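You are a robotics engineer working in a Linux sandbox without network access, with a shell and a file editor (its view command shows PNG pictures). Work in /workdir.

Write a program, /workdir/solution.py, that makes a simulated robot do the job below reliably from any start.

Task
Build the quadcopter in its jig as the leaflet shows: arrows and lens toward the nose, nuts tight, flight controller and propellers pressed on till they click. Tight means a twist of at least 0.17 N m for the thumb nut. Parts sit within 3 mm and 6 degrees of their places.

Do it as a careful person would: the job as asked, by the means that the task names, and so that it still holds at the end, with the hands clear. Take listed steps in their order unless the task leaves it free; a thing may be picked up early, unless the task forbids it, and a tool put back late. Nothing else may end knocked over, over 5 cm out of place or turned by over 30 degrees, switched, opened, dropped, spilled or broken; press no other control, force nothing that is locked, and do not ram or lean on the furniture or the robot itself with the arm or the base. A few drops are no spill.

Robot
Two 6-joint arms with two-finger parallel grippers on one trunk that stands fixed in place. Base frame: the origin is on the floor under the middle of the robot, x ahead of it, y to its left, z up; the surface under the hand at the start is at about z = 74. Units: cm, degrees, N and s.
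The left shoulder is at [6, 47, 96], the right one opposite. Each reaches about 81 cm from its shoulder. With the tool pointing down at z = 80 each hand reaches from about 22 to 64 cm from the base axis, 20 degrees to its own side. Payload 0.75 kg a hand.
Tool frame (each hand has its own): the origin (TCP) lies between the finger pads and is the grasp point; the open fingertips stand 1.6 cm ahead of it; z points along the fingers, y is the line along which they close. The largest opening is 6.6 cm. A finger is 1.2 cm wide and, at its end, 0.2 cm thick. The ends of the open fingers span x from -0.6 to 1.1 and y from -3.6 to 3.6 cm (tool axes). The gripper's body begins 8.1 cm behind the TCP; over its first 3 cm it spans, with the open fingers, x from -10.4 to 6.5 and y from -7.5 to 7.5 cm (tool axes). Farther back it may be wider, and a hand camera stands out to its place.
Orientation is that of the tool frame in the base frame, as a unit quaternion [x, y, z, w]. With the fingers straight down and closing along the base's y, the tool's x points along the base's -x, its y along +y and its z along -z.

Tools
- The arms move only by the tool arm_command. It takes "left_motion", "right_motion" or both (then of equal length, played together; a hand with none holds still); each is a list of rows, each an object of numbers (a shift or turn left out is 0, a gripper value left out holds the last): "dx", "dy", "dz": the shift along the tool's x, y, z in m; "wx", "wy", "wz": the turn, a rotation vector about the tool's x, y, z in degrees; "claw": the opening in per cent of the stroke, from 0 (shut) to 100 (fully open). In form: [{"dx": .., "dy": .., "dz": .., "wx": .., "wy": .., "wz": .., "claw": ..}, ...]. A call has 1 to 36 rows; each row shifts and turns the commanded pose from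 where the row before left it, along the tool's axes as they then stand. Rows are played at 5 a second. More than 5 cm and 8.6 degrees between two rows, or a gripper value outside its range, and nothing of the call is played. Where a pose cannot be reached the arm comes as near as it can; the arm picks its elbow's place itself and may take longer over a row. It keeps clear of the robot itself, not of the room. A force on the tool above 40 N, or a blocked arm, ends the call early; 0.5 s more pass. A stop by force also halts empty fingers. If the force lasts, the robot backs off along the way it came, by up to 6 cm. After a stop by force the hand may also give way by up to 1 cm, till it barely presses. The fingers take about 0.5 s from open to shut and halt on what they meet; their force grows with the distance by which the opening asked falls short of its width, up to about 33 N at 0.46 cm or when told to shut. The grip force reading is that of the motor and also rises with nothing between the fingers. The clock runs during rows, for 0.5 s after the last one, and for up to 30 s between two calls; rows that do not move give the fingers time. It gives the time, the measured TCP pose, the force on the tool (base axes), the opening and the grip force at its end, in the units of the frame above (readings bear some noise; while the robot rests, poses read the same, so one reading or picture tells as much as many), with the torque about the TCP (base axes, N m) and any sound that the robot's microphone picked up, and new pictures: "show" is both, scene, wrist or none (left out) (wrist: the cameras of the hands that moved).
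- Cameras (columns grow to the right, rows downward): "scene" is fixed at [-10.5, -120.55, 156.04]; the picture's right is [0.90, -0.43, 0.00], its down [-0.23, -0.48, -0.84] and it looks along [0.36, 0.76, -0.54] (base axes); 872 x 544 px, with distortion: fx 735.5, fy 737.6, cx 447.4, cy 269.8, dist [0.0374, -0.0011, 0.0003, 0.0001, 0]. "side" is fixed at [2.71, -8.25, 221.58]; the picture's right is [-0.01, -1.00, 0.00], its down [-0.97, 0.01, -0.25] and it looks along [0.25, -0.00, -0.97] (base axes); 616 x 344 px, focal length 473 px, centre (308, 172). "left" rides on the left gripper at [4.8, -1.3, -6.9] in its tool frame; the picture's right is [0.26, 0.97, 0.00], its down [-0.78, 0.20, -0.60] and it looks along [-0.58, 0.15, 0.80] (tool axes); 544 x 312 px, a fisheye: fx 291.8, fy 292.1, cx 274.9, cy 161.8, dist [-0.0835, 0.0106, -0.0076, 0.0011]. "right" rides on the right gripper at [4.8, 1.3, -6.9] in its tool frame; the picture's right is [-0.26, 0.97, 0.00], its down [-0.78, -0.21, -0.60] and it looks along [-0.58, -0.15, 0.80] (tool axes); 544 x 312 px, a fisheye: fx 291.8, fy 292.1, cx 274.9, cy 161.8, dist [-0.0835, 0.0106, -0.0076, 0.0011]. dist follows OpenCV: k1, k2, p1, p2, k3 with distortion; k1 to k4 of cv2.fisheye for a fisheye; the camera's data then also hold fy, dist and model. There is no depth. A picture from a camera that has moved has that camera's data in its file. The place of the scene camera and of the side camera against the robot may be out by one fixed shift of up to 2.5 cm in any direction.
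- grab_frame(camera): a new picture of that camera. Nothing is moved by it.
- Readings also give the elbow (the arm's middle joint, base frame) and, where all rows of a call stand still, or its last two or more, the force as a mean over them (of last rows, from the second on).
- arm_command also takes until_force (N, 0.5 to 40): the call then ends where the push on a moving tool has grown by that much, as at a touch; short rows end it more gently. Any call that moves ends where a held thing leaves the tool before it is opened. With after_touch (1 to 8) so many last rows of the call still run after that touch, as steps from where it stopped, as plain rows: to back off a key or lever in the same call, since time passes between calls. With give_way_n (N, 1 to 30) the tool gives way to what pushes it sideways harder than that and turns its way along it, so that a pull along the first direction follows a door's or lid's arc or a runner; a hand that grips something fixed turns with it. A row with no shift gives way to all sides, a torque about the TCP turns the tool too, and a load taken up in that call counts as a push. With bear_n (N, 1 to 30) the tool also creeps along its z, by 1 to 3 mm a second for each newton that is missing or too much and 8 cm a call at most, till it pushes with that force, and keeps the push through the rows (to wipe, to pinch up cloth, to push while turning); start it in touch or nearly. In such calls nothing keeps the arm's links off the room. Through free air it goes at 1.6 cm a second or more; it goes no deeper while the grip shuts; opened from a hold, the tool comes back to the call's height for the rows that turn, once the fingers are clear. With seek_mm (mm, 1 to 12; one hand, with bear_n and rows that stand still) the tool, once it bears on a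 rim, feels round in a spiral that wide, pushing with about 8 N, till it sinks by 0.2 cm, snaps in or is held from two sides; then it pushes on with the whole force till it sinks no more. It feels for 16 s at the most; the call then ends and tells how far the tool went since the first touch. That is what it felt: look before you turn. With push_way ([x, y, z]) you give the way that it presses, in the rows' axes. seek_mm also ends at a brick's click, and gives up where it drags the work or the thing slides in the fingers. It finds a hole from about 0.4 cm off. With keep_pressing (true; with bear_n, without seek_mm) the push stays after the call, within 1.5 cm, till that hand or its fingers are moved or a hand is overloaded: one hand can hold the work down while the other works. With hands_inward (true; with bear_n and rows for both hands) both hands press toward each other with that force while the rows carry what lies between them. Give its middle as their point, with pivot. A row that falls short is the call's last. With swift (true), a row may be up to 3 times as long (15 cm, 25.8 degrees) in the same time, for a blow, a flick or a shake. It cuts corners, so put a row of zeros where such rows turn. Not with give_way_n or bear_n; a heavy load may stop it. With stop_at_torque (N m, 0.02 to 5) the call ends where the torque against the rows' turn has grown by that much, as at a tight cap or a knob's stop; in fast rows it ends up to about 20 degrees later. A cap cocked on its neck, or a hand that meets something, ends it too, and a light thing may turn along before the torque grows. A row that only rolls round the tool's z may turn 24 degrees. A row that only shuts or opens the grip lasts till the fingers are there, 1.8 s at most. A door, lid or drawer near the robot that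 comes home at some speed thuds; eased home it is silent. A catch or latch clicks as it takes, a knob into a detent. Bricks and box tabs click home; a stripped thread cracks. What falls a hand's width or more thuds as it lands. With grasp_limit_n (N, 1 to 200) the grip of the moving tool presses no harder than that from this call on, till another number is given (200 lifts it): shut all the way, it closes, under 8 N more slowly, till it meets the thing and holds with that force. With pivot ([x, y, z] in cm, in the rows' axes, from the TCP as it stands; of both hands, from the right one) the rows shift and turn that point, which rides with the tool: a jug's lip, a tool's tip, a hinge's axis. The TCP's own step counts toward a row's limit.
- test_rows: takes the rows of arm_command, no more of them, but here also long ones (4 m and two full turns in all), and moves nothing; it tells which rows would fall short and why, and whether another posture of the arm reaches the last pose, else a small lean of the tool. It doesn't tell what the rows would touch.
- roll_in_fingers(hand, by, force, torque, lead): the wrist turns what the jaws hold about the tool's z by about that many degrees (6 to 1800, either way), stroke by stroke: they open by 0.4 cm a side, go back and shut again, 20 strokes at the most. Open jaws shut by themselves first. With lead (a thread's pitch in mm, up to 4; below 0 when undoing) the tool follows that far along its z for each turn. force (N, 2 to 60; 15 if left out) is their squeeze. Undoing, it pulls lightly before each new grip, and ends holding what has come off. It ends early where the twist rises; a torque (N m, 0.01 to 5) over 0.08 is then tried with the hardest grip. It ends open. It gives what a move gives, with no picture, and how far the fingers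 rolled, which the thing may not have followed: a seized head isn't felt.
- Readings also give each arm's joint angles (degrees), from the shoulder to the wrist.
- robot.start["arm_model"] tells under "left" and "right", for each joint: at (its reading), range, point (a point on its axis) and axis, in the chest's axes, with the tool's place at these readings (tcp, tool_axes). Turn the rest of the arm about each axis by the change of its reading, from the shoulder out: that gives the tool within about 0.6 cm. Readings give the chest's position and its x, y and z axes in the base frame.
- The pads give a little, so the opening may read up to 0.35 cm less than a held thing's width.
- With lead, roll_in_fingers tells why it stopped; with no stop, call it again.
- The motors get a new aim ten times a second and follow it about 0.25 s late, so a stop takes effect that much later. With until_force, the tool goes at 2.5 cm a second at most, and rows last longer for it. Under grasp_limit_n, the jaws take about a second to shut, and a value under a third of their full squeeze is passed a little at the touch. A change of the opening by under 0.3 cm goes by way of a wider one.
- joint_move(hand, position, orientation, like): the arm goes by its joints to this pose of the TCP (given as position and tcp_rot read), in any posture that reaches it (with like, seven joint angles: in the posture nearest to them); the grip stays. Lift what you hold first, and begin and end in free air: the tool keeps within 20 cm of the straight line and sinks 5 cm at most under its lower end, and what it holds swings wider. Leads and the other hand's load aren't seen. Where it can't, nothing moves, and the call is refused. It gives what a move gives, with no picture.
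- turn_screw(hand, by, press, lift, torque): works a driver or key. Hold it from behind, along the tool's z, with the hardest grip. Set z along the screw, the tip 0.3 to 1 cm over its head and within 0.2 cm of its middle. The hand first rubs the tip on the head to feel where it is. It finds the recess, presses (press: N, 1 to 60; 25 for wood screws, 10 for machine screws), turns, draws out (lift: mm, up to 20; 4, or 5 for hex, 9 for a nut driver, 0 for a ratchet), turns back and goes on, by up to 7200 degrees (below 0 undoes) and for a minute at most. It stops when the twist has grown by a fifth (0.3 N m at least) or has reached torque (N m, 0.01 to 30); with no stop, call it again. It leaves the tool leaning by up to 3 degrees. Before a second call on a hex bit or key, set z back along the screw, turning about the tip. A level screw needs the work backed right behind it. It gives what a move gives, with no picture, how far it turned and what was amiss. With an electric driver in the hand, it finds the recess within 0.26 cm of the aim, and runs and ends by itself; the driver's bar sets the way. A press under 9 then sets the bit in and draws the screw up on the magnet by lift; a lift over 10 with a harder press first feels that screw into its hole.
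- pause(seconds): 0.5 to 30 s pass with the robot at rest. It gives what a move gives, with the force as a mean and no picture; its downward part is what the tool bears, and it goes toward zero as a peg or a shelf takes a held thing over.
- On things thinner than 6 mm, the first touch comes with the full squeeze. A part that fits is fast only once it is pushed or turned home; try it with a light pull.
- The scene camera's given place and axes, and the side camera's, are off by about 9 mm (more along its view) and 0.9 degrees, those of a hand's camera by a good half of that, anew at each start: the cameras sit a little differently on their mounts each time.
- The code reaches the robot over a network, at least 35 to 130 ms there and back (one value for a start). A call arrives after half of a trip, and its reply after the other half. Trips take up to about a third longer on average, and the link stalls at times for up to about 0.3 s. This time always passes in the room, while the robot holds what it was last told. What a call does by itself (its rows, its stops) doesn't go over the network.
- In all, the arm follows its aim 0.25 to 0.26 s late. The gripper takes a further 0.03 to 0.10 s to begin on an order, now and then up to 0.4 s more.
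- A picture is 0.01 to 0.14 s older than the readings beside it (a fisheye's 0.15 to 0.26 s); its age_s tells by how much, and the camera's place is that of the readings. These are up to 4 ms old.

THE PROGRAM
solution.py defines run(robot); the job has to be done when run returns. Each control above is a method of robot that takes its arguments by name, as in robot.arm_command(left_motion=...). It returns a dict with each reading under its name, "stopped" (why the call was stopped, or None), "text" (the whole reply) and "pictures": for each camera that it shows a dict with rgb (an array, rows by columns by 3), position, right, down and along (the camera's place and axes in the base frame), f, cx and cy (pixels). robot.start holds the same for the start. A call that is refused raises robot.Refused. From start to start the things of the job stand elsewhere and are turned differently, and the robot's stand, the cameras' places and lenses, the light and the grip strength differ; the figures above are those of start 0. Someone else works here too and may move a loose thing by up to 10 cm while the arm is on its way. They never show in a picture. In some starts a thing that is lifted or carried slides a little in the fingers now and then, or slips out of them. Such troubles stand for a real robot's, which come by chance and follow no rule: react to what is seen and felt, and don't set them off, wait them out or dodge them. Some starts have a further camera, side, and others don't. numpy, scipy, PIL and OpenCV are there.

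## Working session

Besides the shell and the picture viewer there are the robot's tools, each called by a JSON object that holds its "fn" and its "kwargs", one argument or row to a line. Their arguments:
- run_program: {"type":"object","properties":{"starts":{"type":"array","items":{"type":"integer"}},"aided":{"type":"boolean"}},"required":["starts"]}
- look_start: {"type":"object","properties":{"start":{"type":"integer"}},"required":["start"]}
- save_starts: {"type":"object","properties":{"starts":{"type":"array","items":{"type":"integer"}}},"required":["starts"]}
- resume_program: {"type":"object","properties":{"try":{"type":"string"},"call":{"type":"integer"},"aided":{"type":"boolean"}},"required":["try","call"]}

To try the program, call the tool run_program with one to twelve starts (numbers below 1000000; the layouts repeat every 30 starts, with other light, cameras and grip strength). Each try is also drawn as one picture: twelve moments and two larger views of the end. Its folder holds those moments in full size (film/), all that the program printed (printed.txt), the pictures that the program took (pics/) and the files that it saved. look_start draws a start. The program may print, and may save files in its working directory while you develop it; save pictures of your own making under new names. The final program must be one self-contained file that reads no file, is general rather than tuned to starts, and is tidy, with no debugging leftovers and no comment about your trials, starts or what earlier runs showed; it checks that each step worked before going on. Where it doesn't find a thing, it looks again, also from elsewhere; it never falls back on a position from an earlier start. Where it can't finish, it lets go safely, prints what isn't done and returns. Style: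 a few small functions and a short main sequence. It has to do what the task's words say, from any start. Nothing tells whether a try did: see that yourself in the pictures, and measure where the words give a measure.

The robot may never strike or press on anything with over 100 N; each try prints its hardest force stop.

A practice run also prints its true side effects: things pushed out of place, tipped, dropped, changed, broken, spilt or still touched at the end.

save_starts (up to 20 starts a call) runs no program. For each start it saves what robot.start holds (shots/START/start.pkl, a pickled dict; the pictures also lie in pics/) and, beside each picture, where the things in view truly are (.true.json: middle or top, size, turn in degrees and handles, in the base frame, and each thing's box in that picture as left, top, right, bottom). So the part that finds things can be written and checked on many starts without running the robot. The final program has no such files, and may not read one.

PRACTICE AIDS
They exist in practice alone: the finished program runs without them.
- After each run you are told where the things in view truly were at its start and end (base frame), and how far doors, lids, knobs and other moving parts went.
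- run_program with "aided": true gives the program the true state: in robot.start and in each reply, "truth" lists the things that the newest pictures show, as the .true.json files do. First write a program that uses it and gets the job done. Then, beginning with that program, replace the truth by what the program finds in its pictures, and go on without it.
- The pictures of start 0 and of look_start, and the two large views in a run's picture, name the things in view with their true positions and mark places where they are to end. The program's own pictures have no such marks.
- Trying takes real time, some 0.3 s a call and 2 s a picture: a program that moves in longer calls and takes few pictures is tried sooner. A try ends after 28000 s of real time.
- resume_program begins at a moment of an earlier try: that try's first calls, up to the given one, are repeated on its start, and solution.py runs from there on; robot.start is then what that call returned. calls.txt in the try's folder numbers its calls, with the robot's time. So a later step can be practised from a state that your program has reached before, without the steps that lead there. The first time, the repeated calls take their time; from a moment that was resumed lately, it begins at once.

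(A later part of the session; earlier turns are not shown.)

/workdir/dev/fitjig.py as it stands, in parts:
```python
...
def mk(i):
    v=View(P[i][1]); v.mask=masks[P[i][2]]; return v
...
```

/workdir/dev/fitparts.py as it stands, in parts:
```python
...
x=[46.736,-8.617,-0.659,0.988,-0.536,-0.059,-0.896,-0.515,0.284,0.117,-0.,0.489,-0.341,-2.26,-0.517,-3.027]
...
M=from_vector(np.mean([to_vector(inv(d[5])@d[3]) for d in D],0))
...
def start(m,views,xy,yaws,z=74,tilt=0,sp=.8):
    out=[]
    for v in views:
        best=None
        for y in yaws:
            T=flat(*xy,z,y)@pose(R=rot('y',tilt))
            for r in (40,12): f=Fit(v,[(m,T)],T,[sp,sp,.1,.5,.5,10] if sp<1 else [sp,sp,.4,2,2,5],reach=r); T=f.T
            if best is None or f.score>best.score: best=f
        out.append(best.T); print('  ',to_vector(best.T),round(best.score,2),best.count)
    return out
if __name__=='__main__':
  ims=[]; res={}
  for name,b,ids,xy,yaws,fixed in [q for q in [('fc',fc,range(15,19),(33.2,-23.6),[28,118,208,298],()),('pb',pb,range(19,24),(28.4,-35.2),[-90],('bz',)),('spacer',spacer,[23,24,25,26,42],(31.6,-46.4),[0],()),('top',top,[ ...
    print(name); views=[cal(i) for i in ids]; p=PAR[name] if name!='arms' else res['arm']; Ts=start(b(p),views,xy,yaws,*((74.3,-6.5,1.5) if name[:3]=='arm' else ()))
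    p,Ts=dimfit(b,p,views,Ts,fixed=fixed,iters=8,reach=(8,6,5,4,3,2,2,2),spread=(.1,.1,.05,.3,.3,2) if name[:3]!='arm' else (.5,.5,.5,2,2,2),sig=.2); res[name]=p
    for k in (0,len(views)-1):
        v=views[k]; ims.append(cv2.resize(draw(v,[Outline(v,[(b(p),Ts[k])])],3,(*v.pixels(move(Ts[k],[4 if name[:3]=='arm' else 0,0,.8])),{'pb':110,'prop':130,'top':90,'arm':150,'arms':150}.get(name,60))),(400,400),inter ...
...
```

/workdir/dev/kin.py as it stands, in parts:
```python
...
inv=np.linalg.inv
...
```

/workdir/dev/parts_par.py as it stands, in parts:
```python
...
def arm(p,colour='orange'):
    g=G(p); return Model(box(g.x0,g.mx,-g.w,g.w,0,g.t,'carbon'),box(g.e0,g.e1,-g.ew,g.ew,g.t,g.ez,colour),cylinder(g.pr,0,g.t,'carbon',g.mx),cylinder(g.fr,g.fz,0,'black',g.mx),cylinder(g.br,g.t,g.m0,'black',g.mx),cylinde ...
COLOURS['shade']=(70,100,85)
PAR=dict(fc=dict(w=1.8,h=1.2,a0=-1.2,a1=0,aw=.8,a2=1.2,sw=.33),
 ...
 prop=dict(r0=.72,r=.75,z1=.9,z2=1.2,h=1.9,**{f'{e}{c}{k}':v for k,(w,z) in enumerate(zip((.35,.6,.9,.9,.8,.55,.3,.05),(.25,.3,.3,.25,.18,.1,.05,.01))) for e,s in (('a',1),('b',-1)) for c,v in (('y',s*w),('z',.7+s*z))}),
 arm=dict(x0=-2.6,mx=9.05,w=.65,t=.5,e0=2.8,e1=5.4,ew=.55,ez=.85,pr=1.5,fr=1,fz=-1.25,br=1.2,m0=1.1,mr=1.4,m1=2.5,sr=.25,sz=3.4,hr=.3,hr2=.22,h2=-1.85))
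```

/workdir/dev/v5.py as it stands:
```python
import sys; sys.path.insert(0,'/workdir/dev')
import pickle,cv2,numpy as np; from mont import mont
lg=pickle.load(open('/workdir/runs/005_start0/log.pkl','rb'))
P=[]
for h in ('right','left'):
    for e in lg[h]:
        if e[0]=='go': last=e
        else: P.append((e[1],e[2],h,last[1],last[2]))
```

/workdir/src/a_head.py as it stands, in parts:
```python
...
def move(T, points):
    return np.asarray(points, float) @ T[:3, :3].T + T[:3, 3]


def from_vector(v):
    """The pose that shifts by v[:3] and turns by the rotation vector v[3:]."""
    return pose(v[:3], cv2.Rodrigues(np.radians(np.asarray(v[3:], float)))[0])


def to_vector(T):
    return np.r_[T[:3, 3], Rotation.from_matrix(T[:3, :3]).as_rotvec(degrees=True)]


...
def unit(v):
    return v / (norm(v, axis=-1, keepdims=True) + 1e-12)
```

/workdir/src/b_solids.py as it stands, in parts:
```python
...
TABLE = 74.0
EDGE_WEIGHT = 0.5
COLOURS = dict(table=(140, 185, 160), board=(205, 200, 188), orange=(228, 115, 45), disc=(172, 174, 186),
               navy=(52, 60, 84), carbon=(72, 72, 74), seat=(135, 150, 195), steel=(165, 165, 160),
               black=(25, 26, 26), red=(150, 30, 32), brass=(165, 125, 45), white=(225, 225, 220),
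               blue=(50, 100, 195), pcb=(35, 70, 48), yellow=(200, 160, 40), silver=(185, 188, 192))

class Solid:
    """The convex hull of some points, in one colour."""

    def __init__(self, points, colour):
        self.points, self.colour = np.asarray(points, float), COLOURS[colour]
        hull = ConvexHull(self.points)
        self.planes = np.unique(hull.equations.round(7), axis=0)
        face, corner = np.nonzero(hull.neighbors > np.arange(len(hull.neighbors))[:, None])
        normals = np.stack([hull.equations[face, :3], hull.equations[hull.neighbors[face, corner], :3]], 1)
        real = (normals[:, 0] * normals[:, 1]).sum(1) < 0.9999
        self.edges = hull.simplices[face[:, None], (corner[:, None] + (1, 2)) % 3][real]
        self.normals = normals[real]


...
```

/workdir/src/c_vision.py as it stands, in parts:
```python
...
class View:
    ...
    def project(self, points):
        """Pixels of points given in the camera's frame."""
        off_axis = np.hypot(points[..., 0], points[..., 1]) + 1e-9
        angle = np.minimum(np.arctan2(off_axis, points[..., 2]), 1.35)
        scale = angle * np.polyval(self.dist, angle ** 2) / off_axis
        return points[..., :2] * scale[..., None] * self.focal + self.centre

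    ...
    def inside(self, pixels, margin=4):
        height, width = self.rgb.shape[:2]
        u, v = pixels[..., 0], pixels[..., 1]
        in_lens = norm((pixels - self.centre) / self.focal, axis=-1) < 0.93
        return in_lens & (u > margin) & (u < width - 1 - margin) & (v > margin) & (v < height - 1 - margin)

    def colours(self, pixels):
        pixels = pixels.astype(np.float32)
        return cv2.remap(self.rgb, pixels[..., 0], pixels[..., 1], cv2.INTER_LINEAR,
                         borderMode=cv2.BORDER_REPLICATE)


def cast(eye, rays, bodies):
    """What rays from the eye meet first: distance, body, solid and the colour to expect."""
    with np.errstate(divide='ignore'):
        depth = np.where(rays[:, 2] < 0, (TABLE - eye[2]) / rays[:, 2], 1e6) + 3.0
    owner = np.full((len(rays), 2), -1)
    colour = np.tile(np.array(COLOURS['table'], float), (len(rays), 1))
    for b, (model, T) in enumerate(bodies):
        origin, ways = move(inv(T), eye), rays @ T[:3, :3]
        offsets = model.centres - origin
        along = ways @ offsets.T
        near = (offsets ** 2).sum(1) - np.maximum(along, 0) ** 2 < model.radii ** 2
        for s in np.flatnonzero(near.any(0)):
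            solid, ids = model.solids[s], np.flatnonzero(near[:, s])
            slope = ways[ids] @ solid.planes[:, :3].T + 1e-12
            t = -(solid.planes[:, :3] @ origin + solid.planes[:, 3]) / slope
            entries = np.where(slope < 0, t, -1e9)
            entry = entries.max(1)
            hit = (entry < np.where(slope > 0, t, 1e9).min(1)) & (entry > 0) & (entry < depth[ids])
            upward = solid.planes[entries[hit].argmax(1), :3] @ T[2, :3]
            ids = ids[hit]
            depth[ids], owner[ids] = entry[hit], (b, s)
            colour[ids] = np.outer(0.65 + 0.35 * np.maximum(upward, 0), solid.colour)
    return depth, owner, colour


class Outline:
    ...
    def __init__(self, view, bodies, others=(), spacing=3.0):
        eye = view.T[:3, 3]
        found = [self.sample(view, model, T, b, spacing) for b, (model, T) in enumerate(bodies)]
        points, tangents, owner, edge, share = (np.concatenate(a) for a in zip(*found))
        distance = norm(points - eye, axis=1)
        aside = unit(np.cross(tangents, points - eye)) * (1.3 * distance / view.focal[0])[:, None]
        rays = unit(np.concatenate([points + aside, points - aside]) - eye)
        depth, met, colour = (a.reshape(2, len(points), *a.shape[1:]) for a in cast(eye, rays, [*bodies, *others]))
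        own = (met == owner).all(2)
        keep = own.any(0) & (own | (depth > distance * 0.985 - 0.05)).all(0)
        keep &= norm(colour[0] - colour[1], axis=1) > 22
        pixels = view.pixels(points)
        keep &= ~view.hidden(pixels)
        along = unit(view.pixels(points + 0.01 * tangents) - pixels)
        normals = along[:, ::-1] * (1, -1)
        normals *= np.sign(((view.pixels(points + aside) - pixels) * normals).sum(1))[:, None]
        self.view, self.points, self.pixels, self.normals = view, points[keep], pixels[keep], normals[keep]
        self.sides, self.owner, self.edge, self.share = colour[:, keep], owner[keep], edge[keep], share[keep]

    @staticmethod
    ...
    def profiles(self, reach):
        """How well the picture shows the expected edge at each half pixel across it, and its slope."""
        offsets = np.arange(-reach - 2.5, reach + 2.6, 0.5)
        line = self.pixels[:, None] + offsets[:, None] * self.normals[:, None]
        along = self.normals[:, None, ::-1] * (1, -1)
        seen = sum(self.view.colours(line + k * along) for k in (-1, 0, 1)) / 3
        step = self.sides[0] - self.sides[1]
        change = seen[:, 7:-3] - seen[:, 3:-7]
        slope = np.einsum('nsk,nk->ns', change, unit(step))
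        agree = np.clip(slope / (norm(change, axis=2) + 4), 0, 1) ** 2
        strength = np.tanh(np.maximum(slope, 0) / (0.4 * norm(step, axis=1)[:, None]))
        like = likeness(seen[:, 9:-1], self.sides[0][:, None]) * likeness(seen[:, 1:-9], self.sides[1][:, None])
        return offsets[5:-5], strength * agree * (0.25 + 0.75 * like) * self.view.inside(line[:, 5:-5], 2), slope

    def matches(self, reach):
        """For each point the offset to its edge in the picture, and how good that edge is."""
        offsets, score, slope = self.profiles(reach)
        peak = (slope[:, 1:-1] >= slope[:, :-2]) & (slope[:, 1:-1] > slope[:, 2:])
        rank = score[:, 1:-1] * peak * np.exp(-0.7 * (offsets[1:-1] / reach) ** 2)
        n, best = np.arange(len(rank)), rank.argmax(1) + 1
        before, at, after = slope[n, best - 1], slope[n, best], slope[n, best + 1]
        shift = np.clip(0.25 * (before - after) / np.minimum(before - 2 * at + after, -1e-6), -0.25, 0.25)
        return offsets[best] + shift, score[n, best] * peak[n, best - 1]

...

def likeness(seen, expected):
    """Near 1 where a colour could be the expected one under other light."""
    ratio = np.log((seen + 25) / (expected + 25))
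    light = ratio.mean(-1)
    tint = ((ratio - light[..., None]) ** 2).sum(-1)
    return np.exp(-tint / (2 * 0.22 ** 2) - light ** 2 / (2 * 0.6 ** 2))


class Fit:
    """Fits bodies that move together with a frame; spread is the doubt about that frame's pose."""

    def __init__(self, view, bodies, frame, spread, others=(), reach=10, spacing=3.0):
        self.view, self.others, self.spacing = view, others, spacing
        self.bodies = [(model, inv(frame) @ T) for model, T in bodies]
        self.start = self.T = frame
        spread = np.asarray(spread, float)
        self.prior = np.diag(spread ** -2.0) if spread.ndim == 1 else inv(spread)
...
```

View /tmp/a.png

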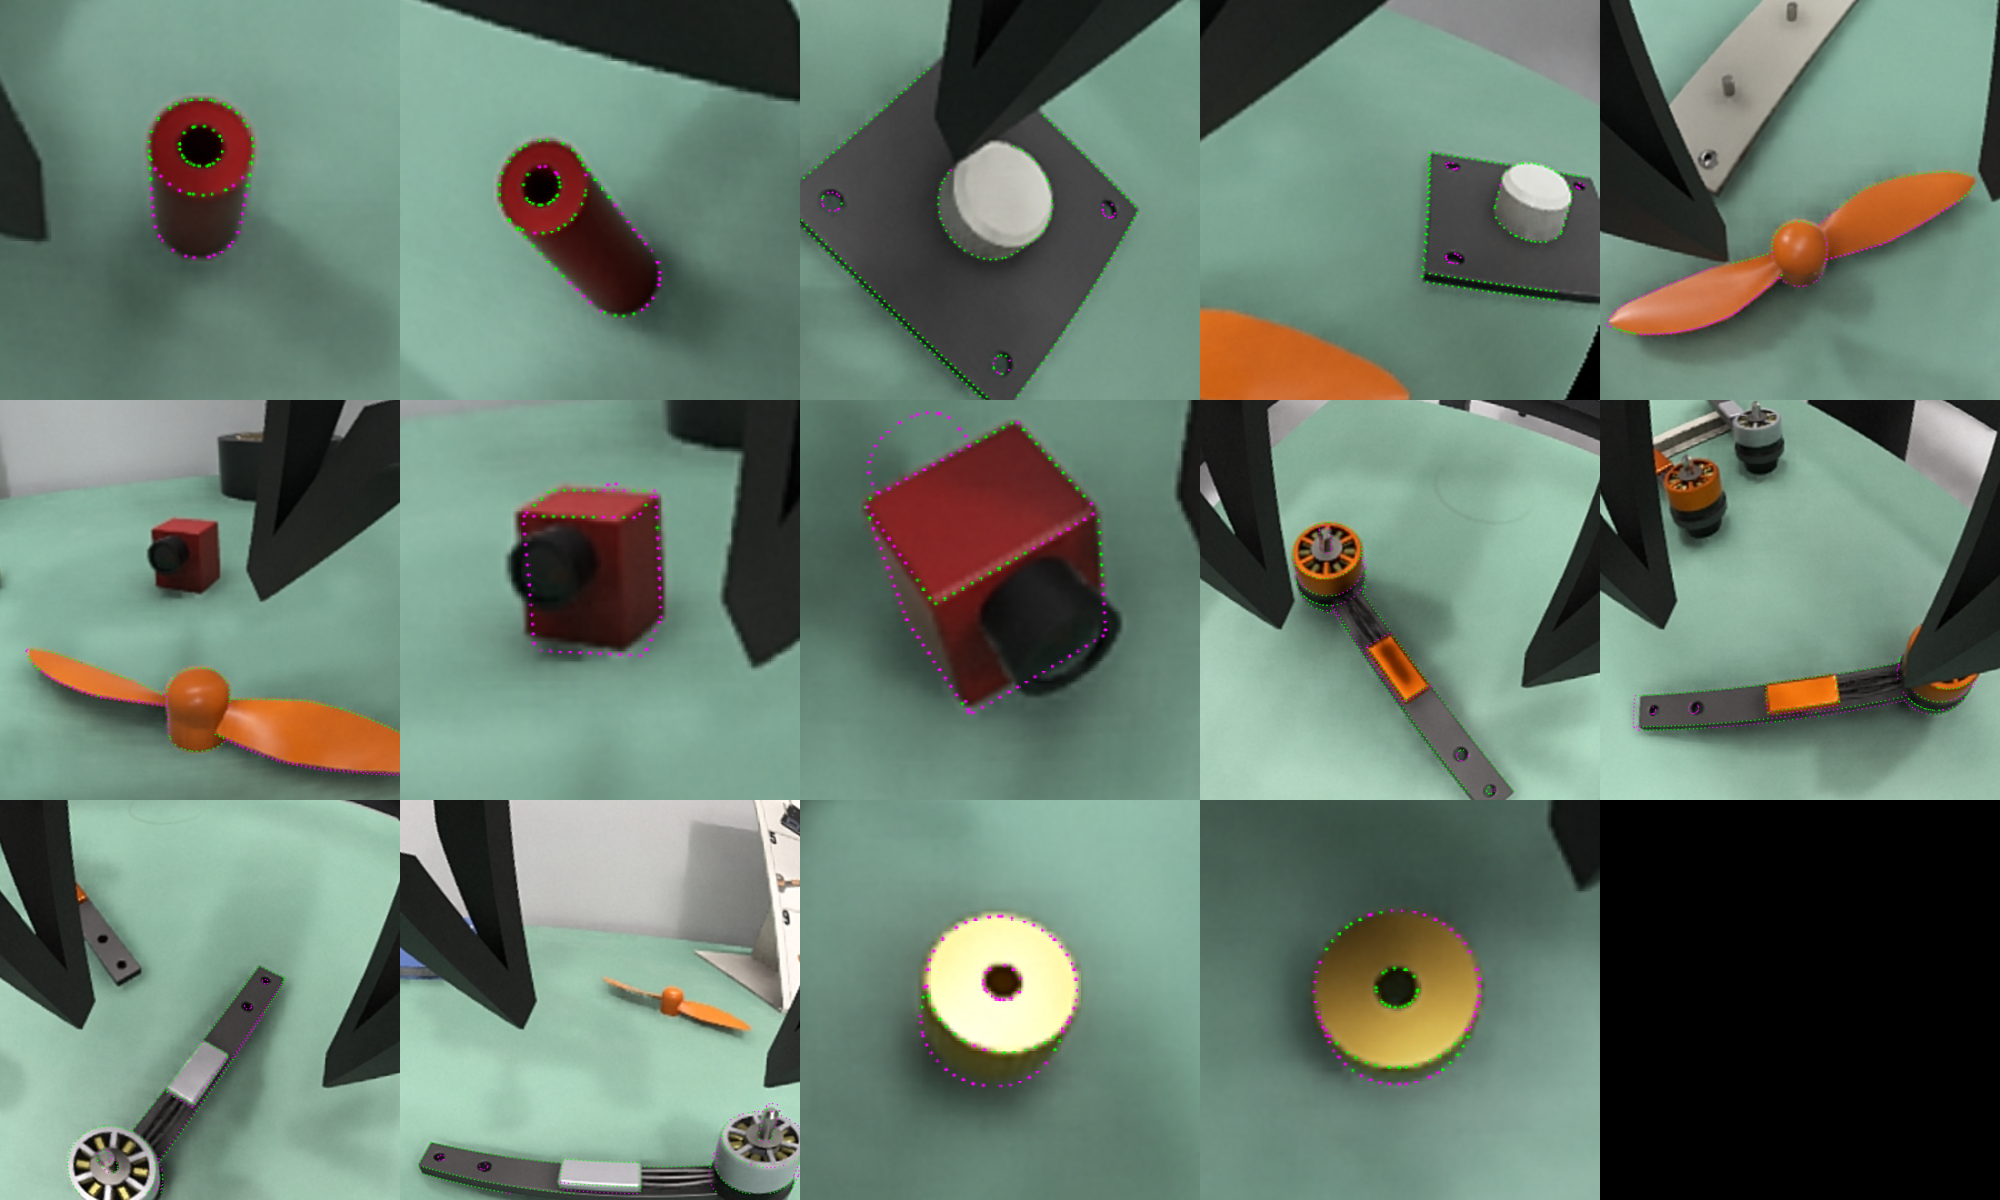

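```bash
cd /workdir; python3 - <<'EOF'
s=open('src/c_vision.py').read()
a=s.index("        step = self.sides[0] - self.sides[1]\n"); b=s.index("    def matches")
s=s[:a]+"""        light = 255 * (seen / 255) ** GAMMA
        slope = norm(light[:, 7:-3] - light[:, 3:-7], axis=2)
        sharp = np.minimum(1.3 * slope / (norm(light[:, 10:] - light[:, :-10], axis=2) + 6), 1)
        shade, expected = tone(seen), tone(self.sides)[:, :, None]
        first, second, step = shade[:, 9:-1], shade[:, 1:-9], expected[0] - expected[1]
        change = np.maximum(((first - second) * unit(step)).sum(2), 0)
        agree = change / (norm(first - second, axis=2) + 0.01)
        strength = np.tanh(change / (0.4 * norm(step, axis=2)))
        like = np.exp(-(((first - expected[0]) ** 2).sum(2) + ((second - expected[1]) ** 2).sum(2)) / 0.25)
        score = sharp * agree ** 2 * strength * (0.2 + 0.8 * like) * self.view.inside(line[:, 5:-5], 2)
        return offsets[5:-5], score, slope

"""+s[b:]
a=s.index("def likeness"); b=s.index("class Fit")
s=s[:a]+'''def tone(rgb):
    """Colours as brightness and two tints; brightness counts little, as it changes with the light."""
    return np.log(rgb + 25) @ np.array([[0.17, 0.707, -0.408], [0.17, -0.707, -0.408], [0.17, 0, 0.816]], np.float32)


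'''+s[b:]
s=s.replace("keep &= norm(colour[0] - colour[1], axis=1) > 22","keep &= norm(tone(colour[0]) - tone(colour[1]), axis=1) > 0.09")
s=s.replace("seen = sum(self.view.colours(line + k * along) for k in (-1, 0, 1)) / 3","seen = sum(self.view.colours(line + k * along) for k in (-1, 0, 1)) / 3")
open('src/c_vision.py','w').write(s)
s=open('src/b_solids.py').read()
s=s.replace("EDGE_WEIGHT = 0.5","EDGE_WEIGHT = 0.5\nGAMMA = 2.2")
open('src/b_solids.py','w').write(s)
s=open('dev/fitparts.py').read()
s=s.replace("(64.2,-48.2),[140,150,130]","(64.9,-48.5),[-38]").replace(" if q[0] not in ('fc','pb')]","]").replace("print('  ',to_vector(best.T),round(best.score,2),best.count)","print(round(best.score,2),end=' ')")
s=s.replace("  ims=[]; res={}","  import lib; lib.GAMMA=float(sys.argv[1]); ims=[]; res={}").replace("for k in (0,len(views)-1)","for k in (0,len(views)-1) if name in ('cam','nut','arms','prop','spacer') else ()")
open('dev/fitparts.py','w').write(s)
EOF
sed -i "s/spot(g.hr,g.t,'shade'),spot(g.hr2,g.t,'shade',g.h2)/spot(g.hr,g.t,'black'),spot(g.hr2,g.t,'black',g.h2)/; s/x0=-2.6,/x0=-2.4,/" dev/parts_par.py
python3 dev/fitparts.py 1 | cut -c1-100; python3 dev/fitparts.py 2.2
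```

```text
fc
0.65 0.78 0.83 0.78 rms 0.181 w=1.791±0.009, h=1.219±0.034, a0=-1.166±0.021, a1=0.003±0.011, aw=0.96
pb
0.57 0.53 0.56 0.54 0.61 rms 0.256 w=3.415±0.010, t=0.135±0.027, b=1.884±0.008, h=1.083±0.026, a0=-1
spacer
0.54 0.56 0.57 0.51 0.76 rms 0.171 r=0.636±0.007, h=2.581±0.038, hr=0.265±0.010
top
0.74 0.67 0.72 0.78 rms 0.169 w=3.389±0.011, t=0.213±0.016, r=1.241±0.010, h1=1.147±0.028, r2=1.072±
prop
0.29 0.48 0.37 0.37 0.4 rms 0.247 r0=0.789±0.019, r=0.785±0.019, z1=0.900±0.200, z2=1.317±0.078, h=1
cam
0.46 0.36 0.35 0.31 rms 0.31 x=0.932±0.011, y=1.126±0.011, h=2.686±0.035, r=0.704±0.014, l=1.935±0.0
arm
0.52 0.54 0.71 0.53 0.58 rms 0.27 x0=-2.544±0.034, w=0.690±0.006, t=0.450±0.036, e0=2.789±0.027, e1=
arms
0.64 0.83 0.67 0.63 0.53 0.74 rms 0.278 x0=-2.513±0.030, w=0.697±0.005, t=0.419±0.026, e0=2.738±0.01
nut
0.09 0.4 0.49 0.53 rms 0.257 r=1.071±0.010, h=1.205±0.064, hr=0.272±0.012
fc
0.65 0.78 0.84 0.7 rms 0.19 w=1.783±0.009, h=1.233±0.035, a0=-1.148±0.021, a1=-0.008±0.011, aw=0.941±0.019, a2=1.083±0.013, sw=0.339±0.007
pb
0.54 0.52 0.52 0.54 0.61 rms 0.244 w=3.406±0.011, t=0.170±0.028, b=1.878±0.009, h=1.115±0.026, a0=-1.439±0.025, a1=-0.705±0.014, aw=0.608±0.024, a2=0.003±0.016, sw=0.212±0.008, h0=0.731±0.011, h1=1.060±0.011, hy=0.765±0.022, hz=1.524±0.029, y0=3.307±0.020, y1=5.153±0.022, yy=0.708±0.017, yz0=0.287±0.091, yz1=0.968±0.036, hr=0.229±0.009, post=2.571±0.012
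spacer
0.52 0.54 0.5 0.57 0.82 rms 0.165 r=0.646±0.007, h=2.594±0.038, hr=0.289±0.011
top
0.75 0.66 0.78 0.76 rms 0.161 w=3.384±0.011, t=0.230±0.016, r=1.230±0.011, h1=1.140±0.028, r2=1.036±0.095, h=1.320±0.063, hr=0.280±0.017, post=2.571±0.019
prop
0.3 0.48 0.39 0.36 0.37 rms 0.248 r0=0.800±0.019, r=0.779±0.019, z1=0.900±0.200, z2=1.400±0.065, h=1.794±0.060, ay0=0.391±0.032, az0=0.966±0.051, by0=-0.407±0.032, bz0=0.511±0.070, ay1=0.649±0.021, az1=0.995±0.037, by1=-0.495±0.021, bz1=0.444±0.046, ay2=0.938±0.028, az2=1.012±0.037, by2=-0.650±0.027, bz2=0.447±0.042, ay3=0.960±0.034, az3=0.961±0.038, by3=-0.657±0.035, bz3=0.487±0.042, ay4=0.794±0.042, az4=0.881±0.038, by4=-0.602±0.044, bz4=0.556±0.042, ay5=0.493±0.052, az5=0.812±0.042, by5=-0.527±0.053, bz5=0.635±0.045, ay6=0.170±0.063, az6=0.746±0.056, by6=-0.386±0.063, bz6=0.693±0.054, ay7=-0.124±0.084, az7=0.698±0.083, by7=-0.129±0.135, bz7=0.699±0.194
cam
0.45 0.32 0.37 0.28 rms 0.292 x=0.936±0.011, y=1.129±0.011, h=2.721±0.039, r=0.718±0.014, l=1.939±0.019, lz=1.866±0.045
arm
0.46 0.53 0.51 0.46 0.54 rms 0.267 x0=-2.539±0.032, w=0.697±0.006, t=0.455±0.039, e0=2.801±0.027, e1=5.260±0.026, ew=0.534±0.010, ez=0.875±0.046, pr=1.542±0.016, fr=0.990±0.162, fz=-1.245±0.191, br=1.387±0.028, m0=1.039±0.061, mr=1.381±0.014, m1=2.277±0.052, sr=0.287±0.048, sz=3.269±0.087, hr=0.275±0.010, hr2=0.233±0.015, h2=-1.849±0.031
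arms
0.64 0.81 0.67 0.65 0.55 0.77 rms 0.267 x0=-2.532±0.030, w=0.702±0.005, t=0.427±0.027, e0=2.766±0.019, e1=5.227±0.016, ew=0.557±0.007, ez=0.788±0.030, pr=1.533±0.013, fr=0.990±0.200, fz=-1.245±0.200, br=1.375±0.015, m0=1.021±0.041, mr=1.371±0.010, m1=2.265±0.041, sr=0.245±0.015, sz=3.200±0.063, hr=0.270±0.010, hr2=0.230±0.014, h2=-1.852±0.029
nut
0.06 0.4 0.46 0.48 rms 0.278 r=1.059±0.011, h=1.283±0.072, hr=0.289±0.012
```

View /tmp/a.png

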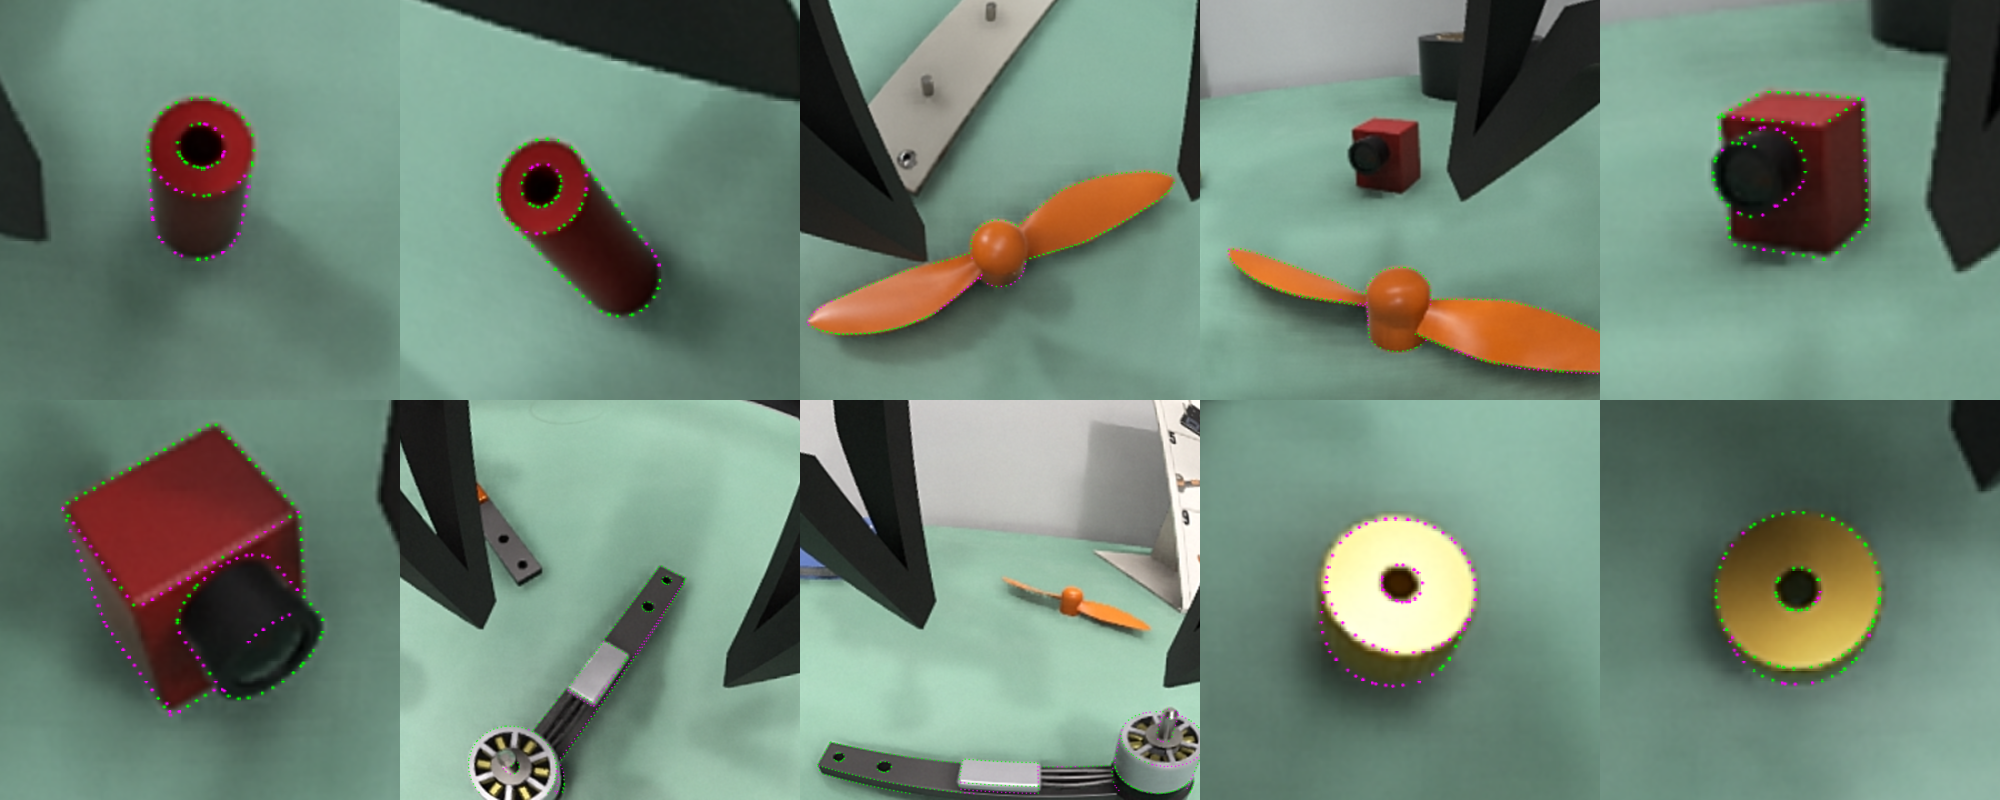

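```bash
cd /workdir; python3 - <<'EOF'
s=open('src/c_vision.py').read()
a=s.index("        light = 255 * (seen / 255) ** GAMMA\n"); b=s.index("    def matches")
s=s[:a]+"""        slope = norm(seen[:, 7:-3] - seen[:, 3:-7], axis=2)
        sharp = np.minimum(1.3 * slope / (norm(seen[:, 10:] - seen[:, :-10], axis=2) + 6), 1)
        shade = tone(seen)
        first, second = shade[:, 9:-1], shade[:, 1:-9]
        expected = [under_light(colour[:, None], side) for colour, side in zip(self.sides, (first, second))]
        step = expected[0] - expected[1]
        change = np.maximum(((first - second) * unit(step)).sum(2), 0)
        agree = change / (norm(first - second, axis=2) + 0.01)
        strength = np.tanh(change / (0.3 * norm(step, axis=2) + 0.05))
        like = np.exp(-(((first - expected[0]) ** 2).sum(2) + ((second - expected[1]) ** 2).sum(2)) / 0.2)
        score = sharp * agree ** 2 * strength * (0.2 + 0.8 * like) * self.view.inside(line[:, 5:-5], 2)
        return offsets[5:-5], score, slope

"""+s[b:]
s=s.replace('''class Fit:''','''def under_light(colour, seen):
    """The tone nearest to the seen one that a colour (with its shine) may take in shade or glare."""
    expected, shine = tone(colour[..., :3]), colour[..., 3]
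    brighter = np.clip(seen[..., 0] - expected[..., 0], -0.16 - shine / 2, 0.04 + shine)
    return expected + brighter[..., None] * np.array([1, 0, 0], np.float32)


class Fit:''')
s=s.replace("keep &= norm(tone(colour[0]) - tone(colour[1]), axis=1) > 0.09","keep &= norm(tone(colour[0, :, :3]) - tone(colour[1, :, :3]), axis=1) > 0.09")
s=s.replace("            colour[ids] = np.outer(0.65 + 0.35 * np.maximum(upward, 0), solid.colour)","            colour[ids] = solid.colour\n            colour[ids, :3] *= 0.65 + 0.35 * np.maximum(upward, 0)[:, None]")
s=s.replace("colour = np.tile(np.array(COLOURS['table'], float), (len(rays), 1))","colour = np.tile(np.array(COLOURS['table'], np.float32), (len(rays), 1))")
open('src/c_vision.py','w').write(s)
s=open('src/b_solids.py').read()
a=s.index("GAMMA"); b=s.index("class Solid")
s=s[:a]+'''COLOURS = dict(  # red, green, blue and shine
    table=(135, 180, 158, 0), board=(205, 200, 188, 0), orange=(228, 115, 45, 0.1), disc=(172, 174, 186, 0.2),
    navy=(52, 60, 84, 0.05), carbon=(72, 72, 74, 0.15), seat=(135, 150, 195, 0.05), steel=(165, 165, 160, 0.25),
    black=(25, 26, 26, 0.1), red=(140, 35, 35, 0.1), brass=(160, 125, 50, 0.35), white=(225, 225, 220, 0),
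    blue=(50, 100, 190, 0.05), pcb=(35, 66, 48, 0.1), yellow=(200, 160, 40, 0.05), silver=(175, 178, 182, 0.2))


'''+s[b:]
open('src/b_solids.py','w').write(s)
EOF
sed -i "s/COLOURS\['shade'\]=(70,100,85)/COLOURS['shade']=(70,100,85,.2)/" dev/parts_par.py; python3 dev/fitparts.py 1 | cut -c1-110
python3 - <<EOF
import sys; sys.path.insert(0,'/workdir/dev')
from v5 import *
ims=[]
for i in (45,47,49,73):
    im=P[i][1]['rgb'][::-1,::-1,::-1]; im=(255*(im/255.)**.55).astype(np.uint8)[:250]; im=cv2.resize(im,None,fx=2,fy=2,interpolation=cv2.INTER_CUBIC); ims.append(im); print(P[i][4]['right_width'])
cv2.imwrite('/tmp/a.png',np.vstack([np.hstack(ims[:2]),np.hstack(ims[2:])]))
print([P[i][4]['right_width'] for i in range(45,51)])
EOF
```

```text
fc
0.72 0.82 0.85 0.82 rms 0.18 w=1.793±0.008, h=1.222±0.031, a0=-1.167±0.020, a1=0.003±0.010, aw=0.967±0.018, a2
pb
0.67 0.62 0.63 0.63 0.65 rms 0.262 w=3.418±0.010, t=0.131±0.025, b=1.884±0.007, h=1.072±0.023, a0=-1.467±0.025
spacer
0.65 0.7 0.73 0.58 0.83 rms 0.172 r=0.637±0.006, h=2.580±0.033, hr=0.265±0.008
top
0.82 0.78 0.83 0.92 rms 0.277 w=3.466±0.010, t=0.028±0.014, r=1.215±0.011, h1=1.107±0.025, r2=1.000±0.173, h=1
prop
0.4 0.48 0.38 0.38 0.4 rms 0.253 r0=0.791±0.017, r=0.791±0.015, z1=0.900±0.200, z2=1.344±0.069, h=1.800±0.065,
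cam
0.52 0.37 0.44 0.36 rms 0.292 x=0.936±0.009, y=1.128±0.009, h=2.682±0.031, r=0.707±0.012, l=1.937±0.016, lz=1.
arm
0.52 0.63 0.72 0.59 0.65 rms 0.278 x0=-2.517±0.035, w=0.735±0.005, t=0.067±0.030, e0=2.874±0.027, e1=5.334±0.0
arms
0.79 0.78 0.82 0.8 0.62 0.62 rms 0.312 x0=-2.459±0.035, w=0.726±0.005, t=0.206±0.034, e0=2.770±0.020, e1=5.279
nut
0.35 0.41 0.52 0.53 rms 0.238 r=1.073±0.009, h=1.179±0.054, hr=0.271±0.010
6.6
2.01
0.0
6.56
[6.6, 4.0, 2.01, 1.0, 0.0, 6.56]
```

View /tmp/a.png

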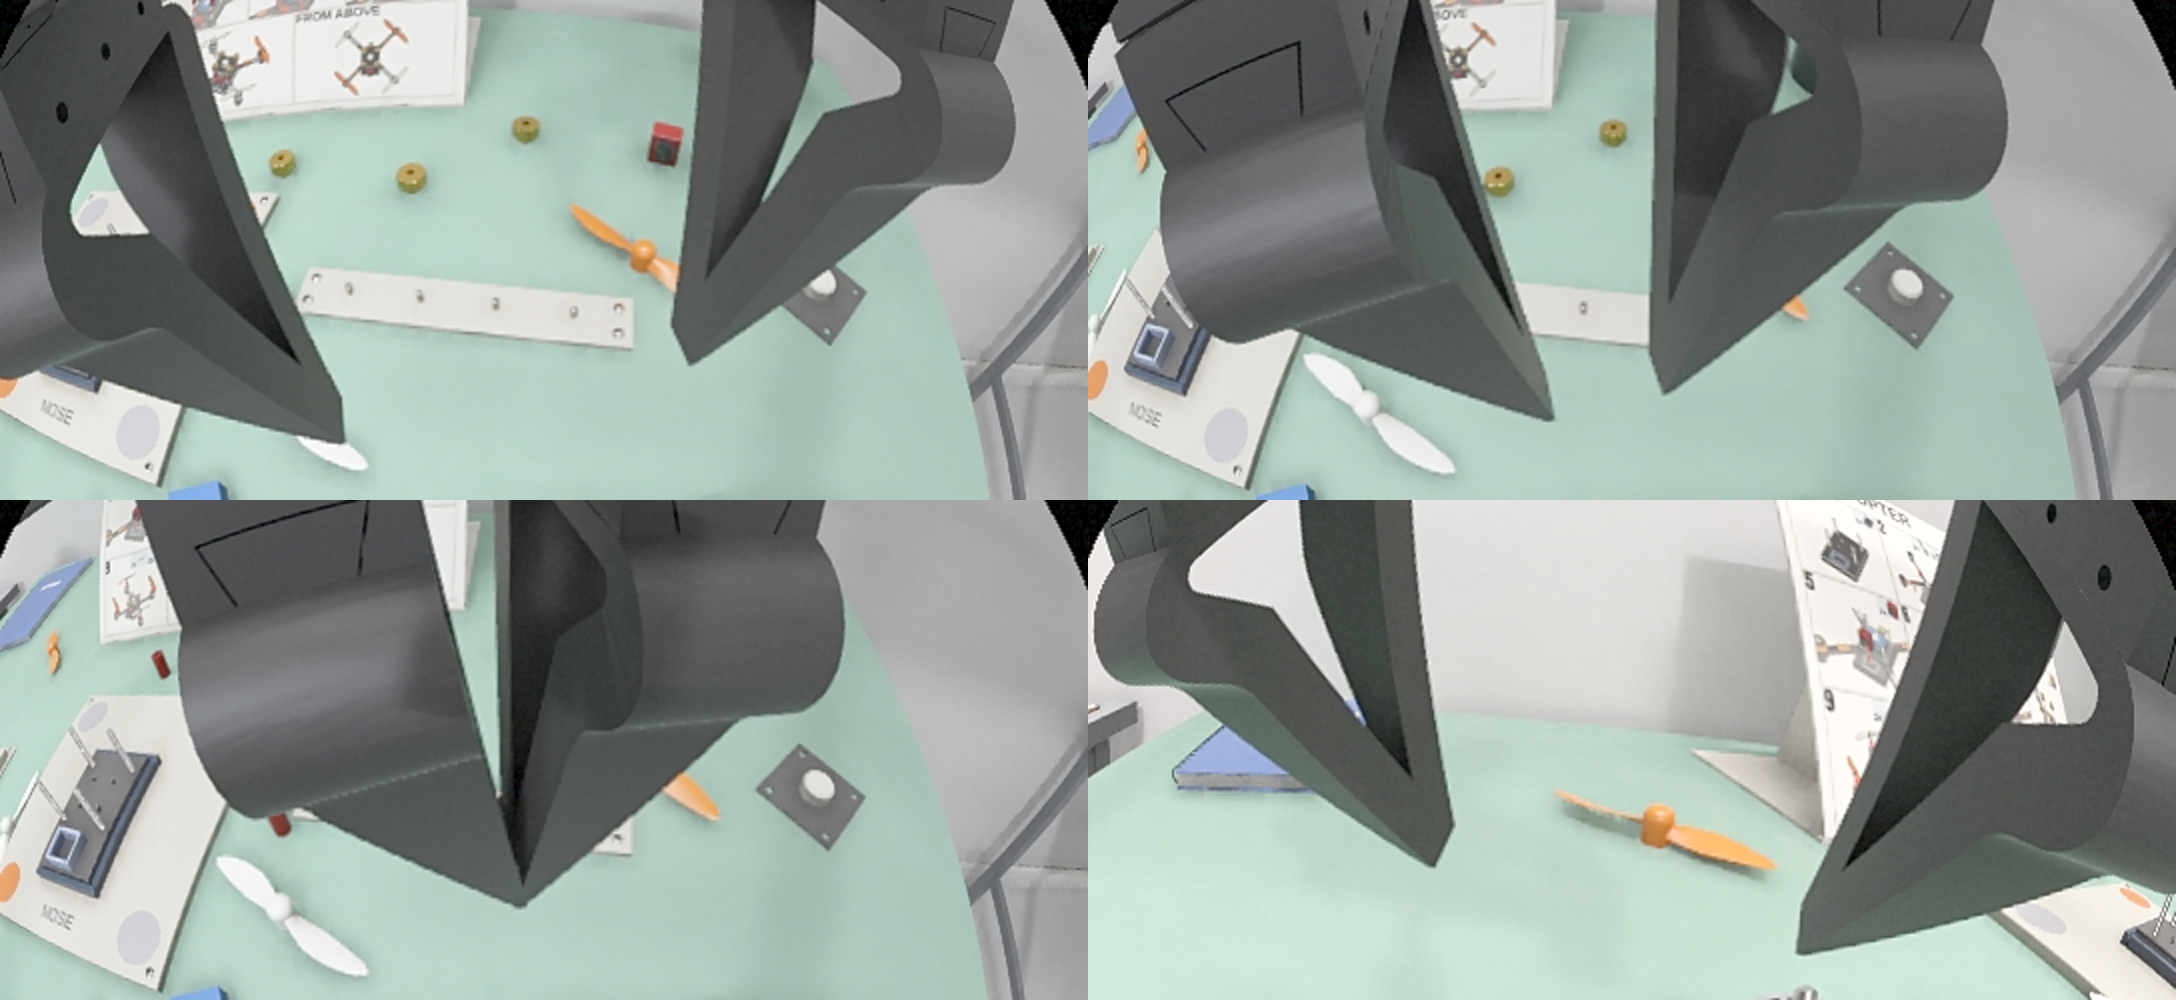

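```bash
cd /workdir; python3 - <<'EOF'
s=open('src/c_vision.py').read()
s=s.replace("""        expected = [under_light(colour[:, None], side) for colour, side in zip(self.sides, (first, second))]
        step = expected[0] - expected[1]
""","""        expected = [under_light(colour[:, None], side) for colour, side in zip(self.sides, (first, second))]
        step = np.where(self.crease[:, None, None], np.float32([0.2, 0, 0]) * np.sign(
            self.sides[0, :, :1] - self.sides[1, :, :1])[:, None], expected[0] - expected[1])
""")
s=s.replace("self.edge, self.share = colour[:, keep], owner[keep], edge[keep], share[keep]","self.edge, self.share = colour[:, keep], owner[keep], edge[keep], share[keep]\n        self.crease = own.all(0)[keep]")
s=s.replace("(1.3 * distance","(1.8 * distance")
open('src/c_vision.py','w').write(s)
EOF
python3 dev/fitparts.py 1 | cut -c1-100 | sed -n '4p;8p;14p;16p'
cat > dev/fing.py <<'EOF'
from fitparts import *
v=mk(45); Mt=M@from_vector(x[4:10])
obs=[(6.6,1,'A',343,442),(6.6,1,'B',342,400),(6.6,1,'C',160,328),(6.6,-1,'A',692,364),(6.6,-1,'B',672,325),(6.6,-1,'C',862,184),(6.6,-1,'D',928,187),
(2.01,1,'A',464,420),(2.01,1,'C',364,282),(2.01,1,'D',208,331),(2.01,-1,'A',576,394),(2.01,-1,'B',562,352),(2.01,-1,'C',700,213),(2.01,-1,'D',808,208),
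(0,1,'A',521,407),(0,1,'C',483,258),(0,1,'D',290,310),(0,-1,'C',590,232),(0,-1,'D',738,220),
(6.6,-1,'K',1015,125),(2.01,-1,'K',919,120),(0,-1,'K',845,125),(2.01,1,'K',73,215),(0,1,'K',180,180),(6.6,-1,'L',942,125),(2.01,-1,'L',773,135),(0,-1,'L',641,150),(6.6,1,'L',42,255),(2.01,1,'L',278,160),
(6.6,1,'H',300,365),(6.6,-1,'H',706,280),(2.01,-1,'H',582,303),(6.6,1,'E',180,30),(6.6,-1,'F',825,113),(2.01,-1,'F',658,125),(6.6,1,'F',158,236),(2.01,1,'F',349,178)]
obs=[o for o in obs if o[2]!='E']
names='ABCDKLHF'
def res(z):
    out=[]; C=from_vector([0,z[-2],0,0,0,z[-1]])@Mt
    for w,s,n,u,vv in obs:
        p=z[3*names.index(n):][:3]; q=np.array([p[0],s*(p[1]+w/2),p[2]])
        out+=list((v.project(move(inv(C),q))-[543-(u/2-.25),311-(vv/2-.25)])*(.2 if n in 'KL' else 1))
    return out
r=least_squares(res,np.r_[np.tile([1,.5,0],len(names)),0,0]); print(np.abs(r.fun).max(),r.x[-2:])
for i,n in enumerate(names): print(n,r.x[3*i:3*i+3])
EOF
python3 dev/fing.py
```

```text
0.67 0.63 0.63 0.66 0.64 rms 0.263 w=3.416±0.010, t=0.138±0.025, b=1.879±0.007, h=1.084±0.024, a0=-1
0.81 0.78 0.81 0.91 rms 0.275 w=3.468±0.010, t=0.025±0.014, r=1.214±0.012, h1=1.104±0.025, r2=1.011±
0.5 0.55 0.72 0.6 0.58 rms 0.293 x0=-2.529±0.035, w=0.700±0.005, t=0.399±0.036, e0=2.765±0.026, e1=5
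0.79 0.9 0.7 0.8 0.65 0.78 rms 0.291 x0=-2.510±0.030, w=0.701±0.004, t=0.405±0.024, e0=2.739±0.018, 
3.5168722020599716 [-0.034 -0.189]
A [0.875 0.024 1.625]
B [-0.076 -0.002  1.678]
C [ 2.112  0.513 -3.932]
D [ 1.806  2.424 -3.383]
K [ 2.584  2.442 -5.589]
L [ 2.541  0.7   -5.402]
H [ 0.126  0.245 -0.   ]
F [ 1.038  0.574 -4.198]
```

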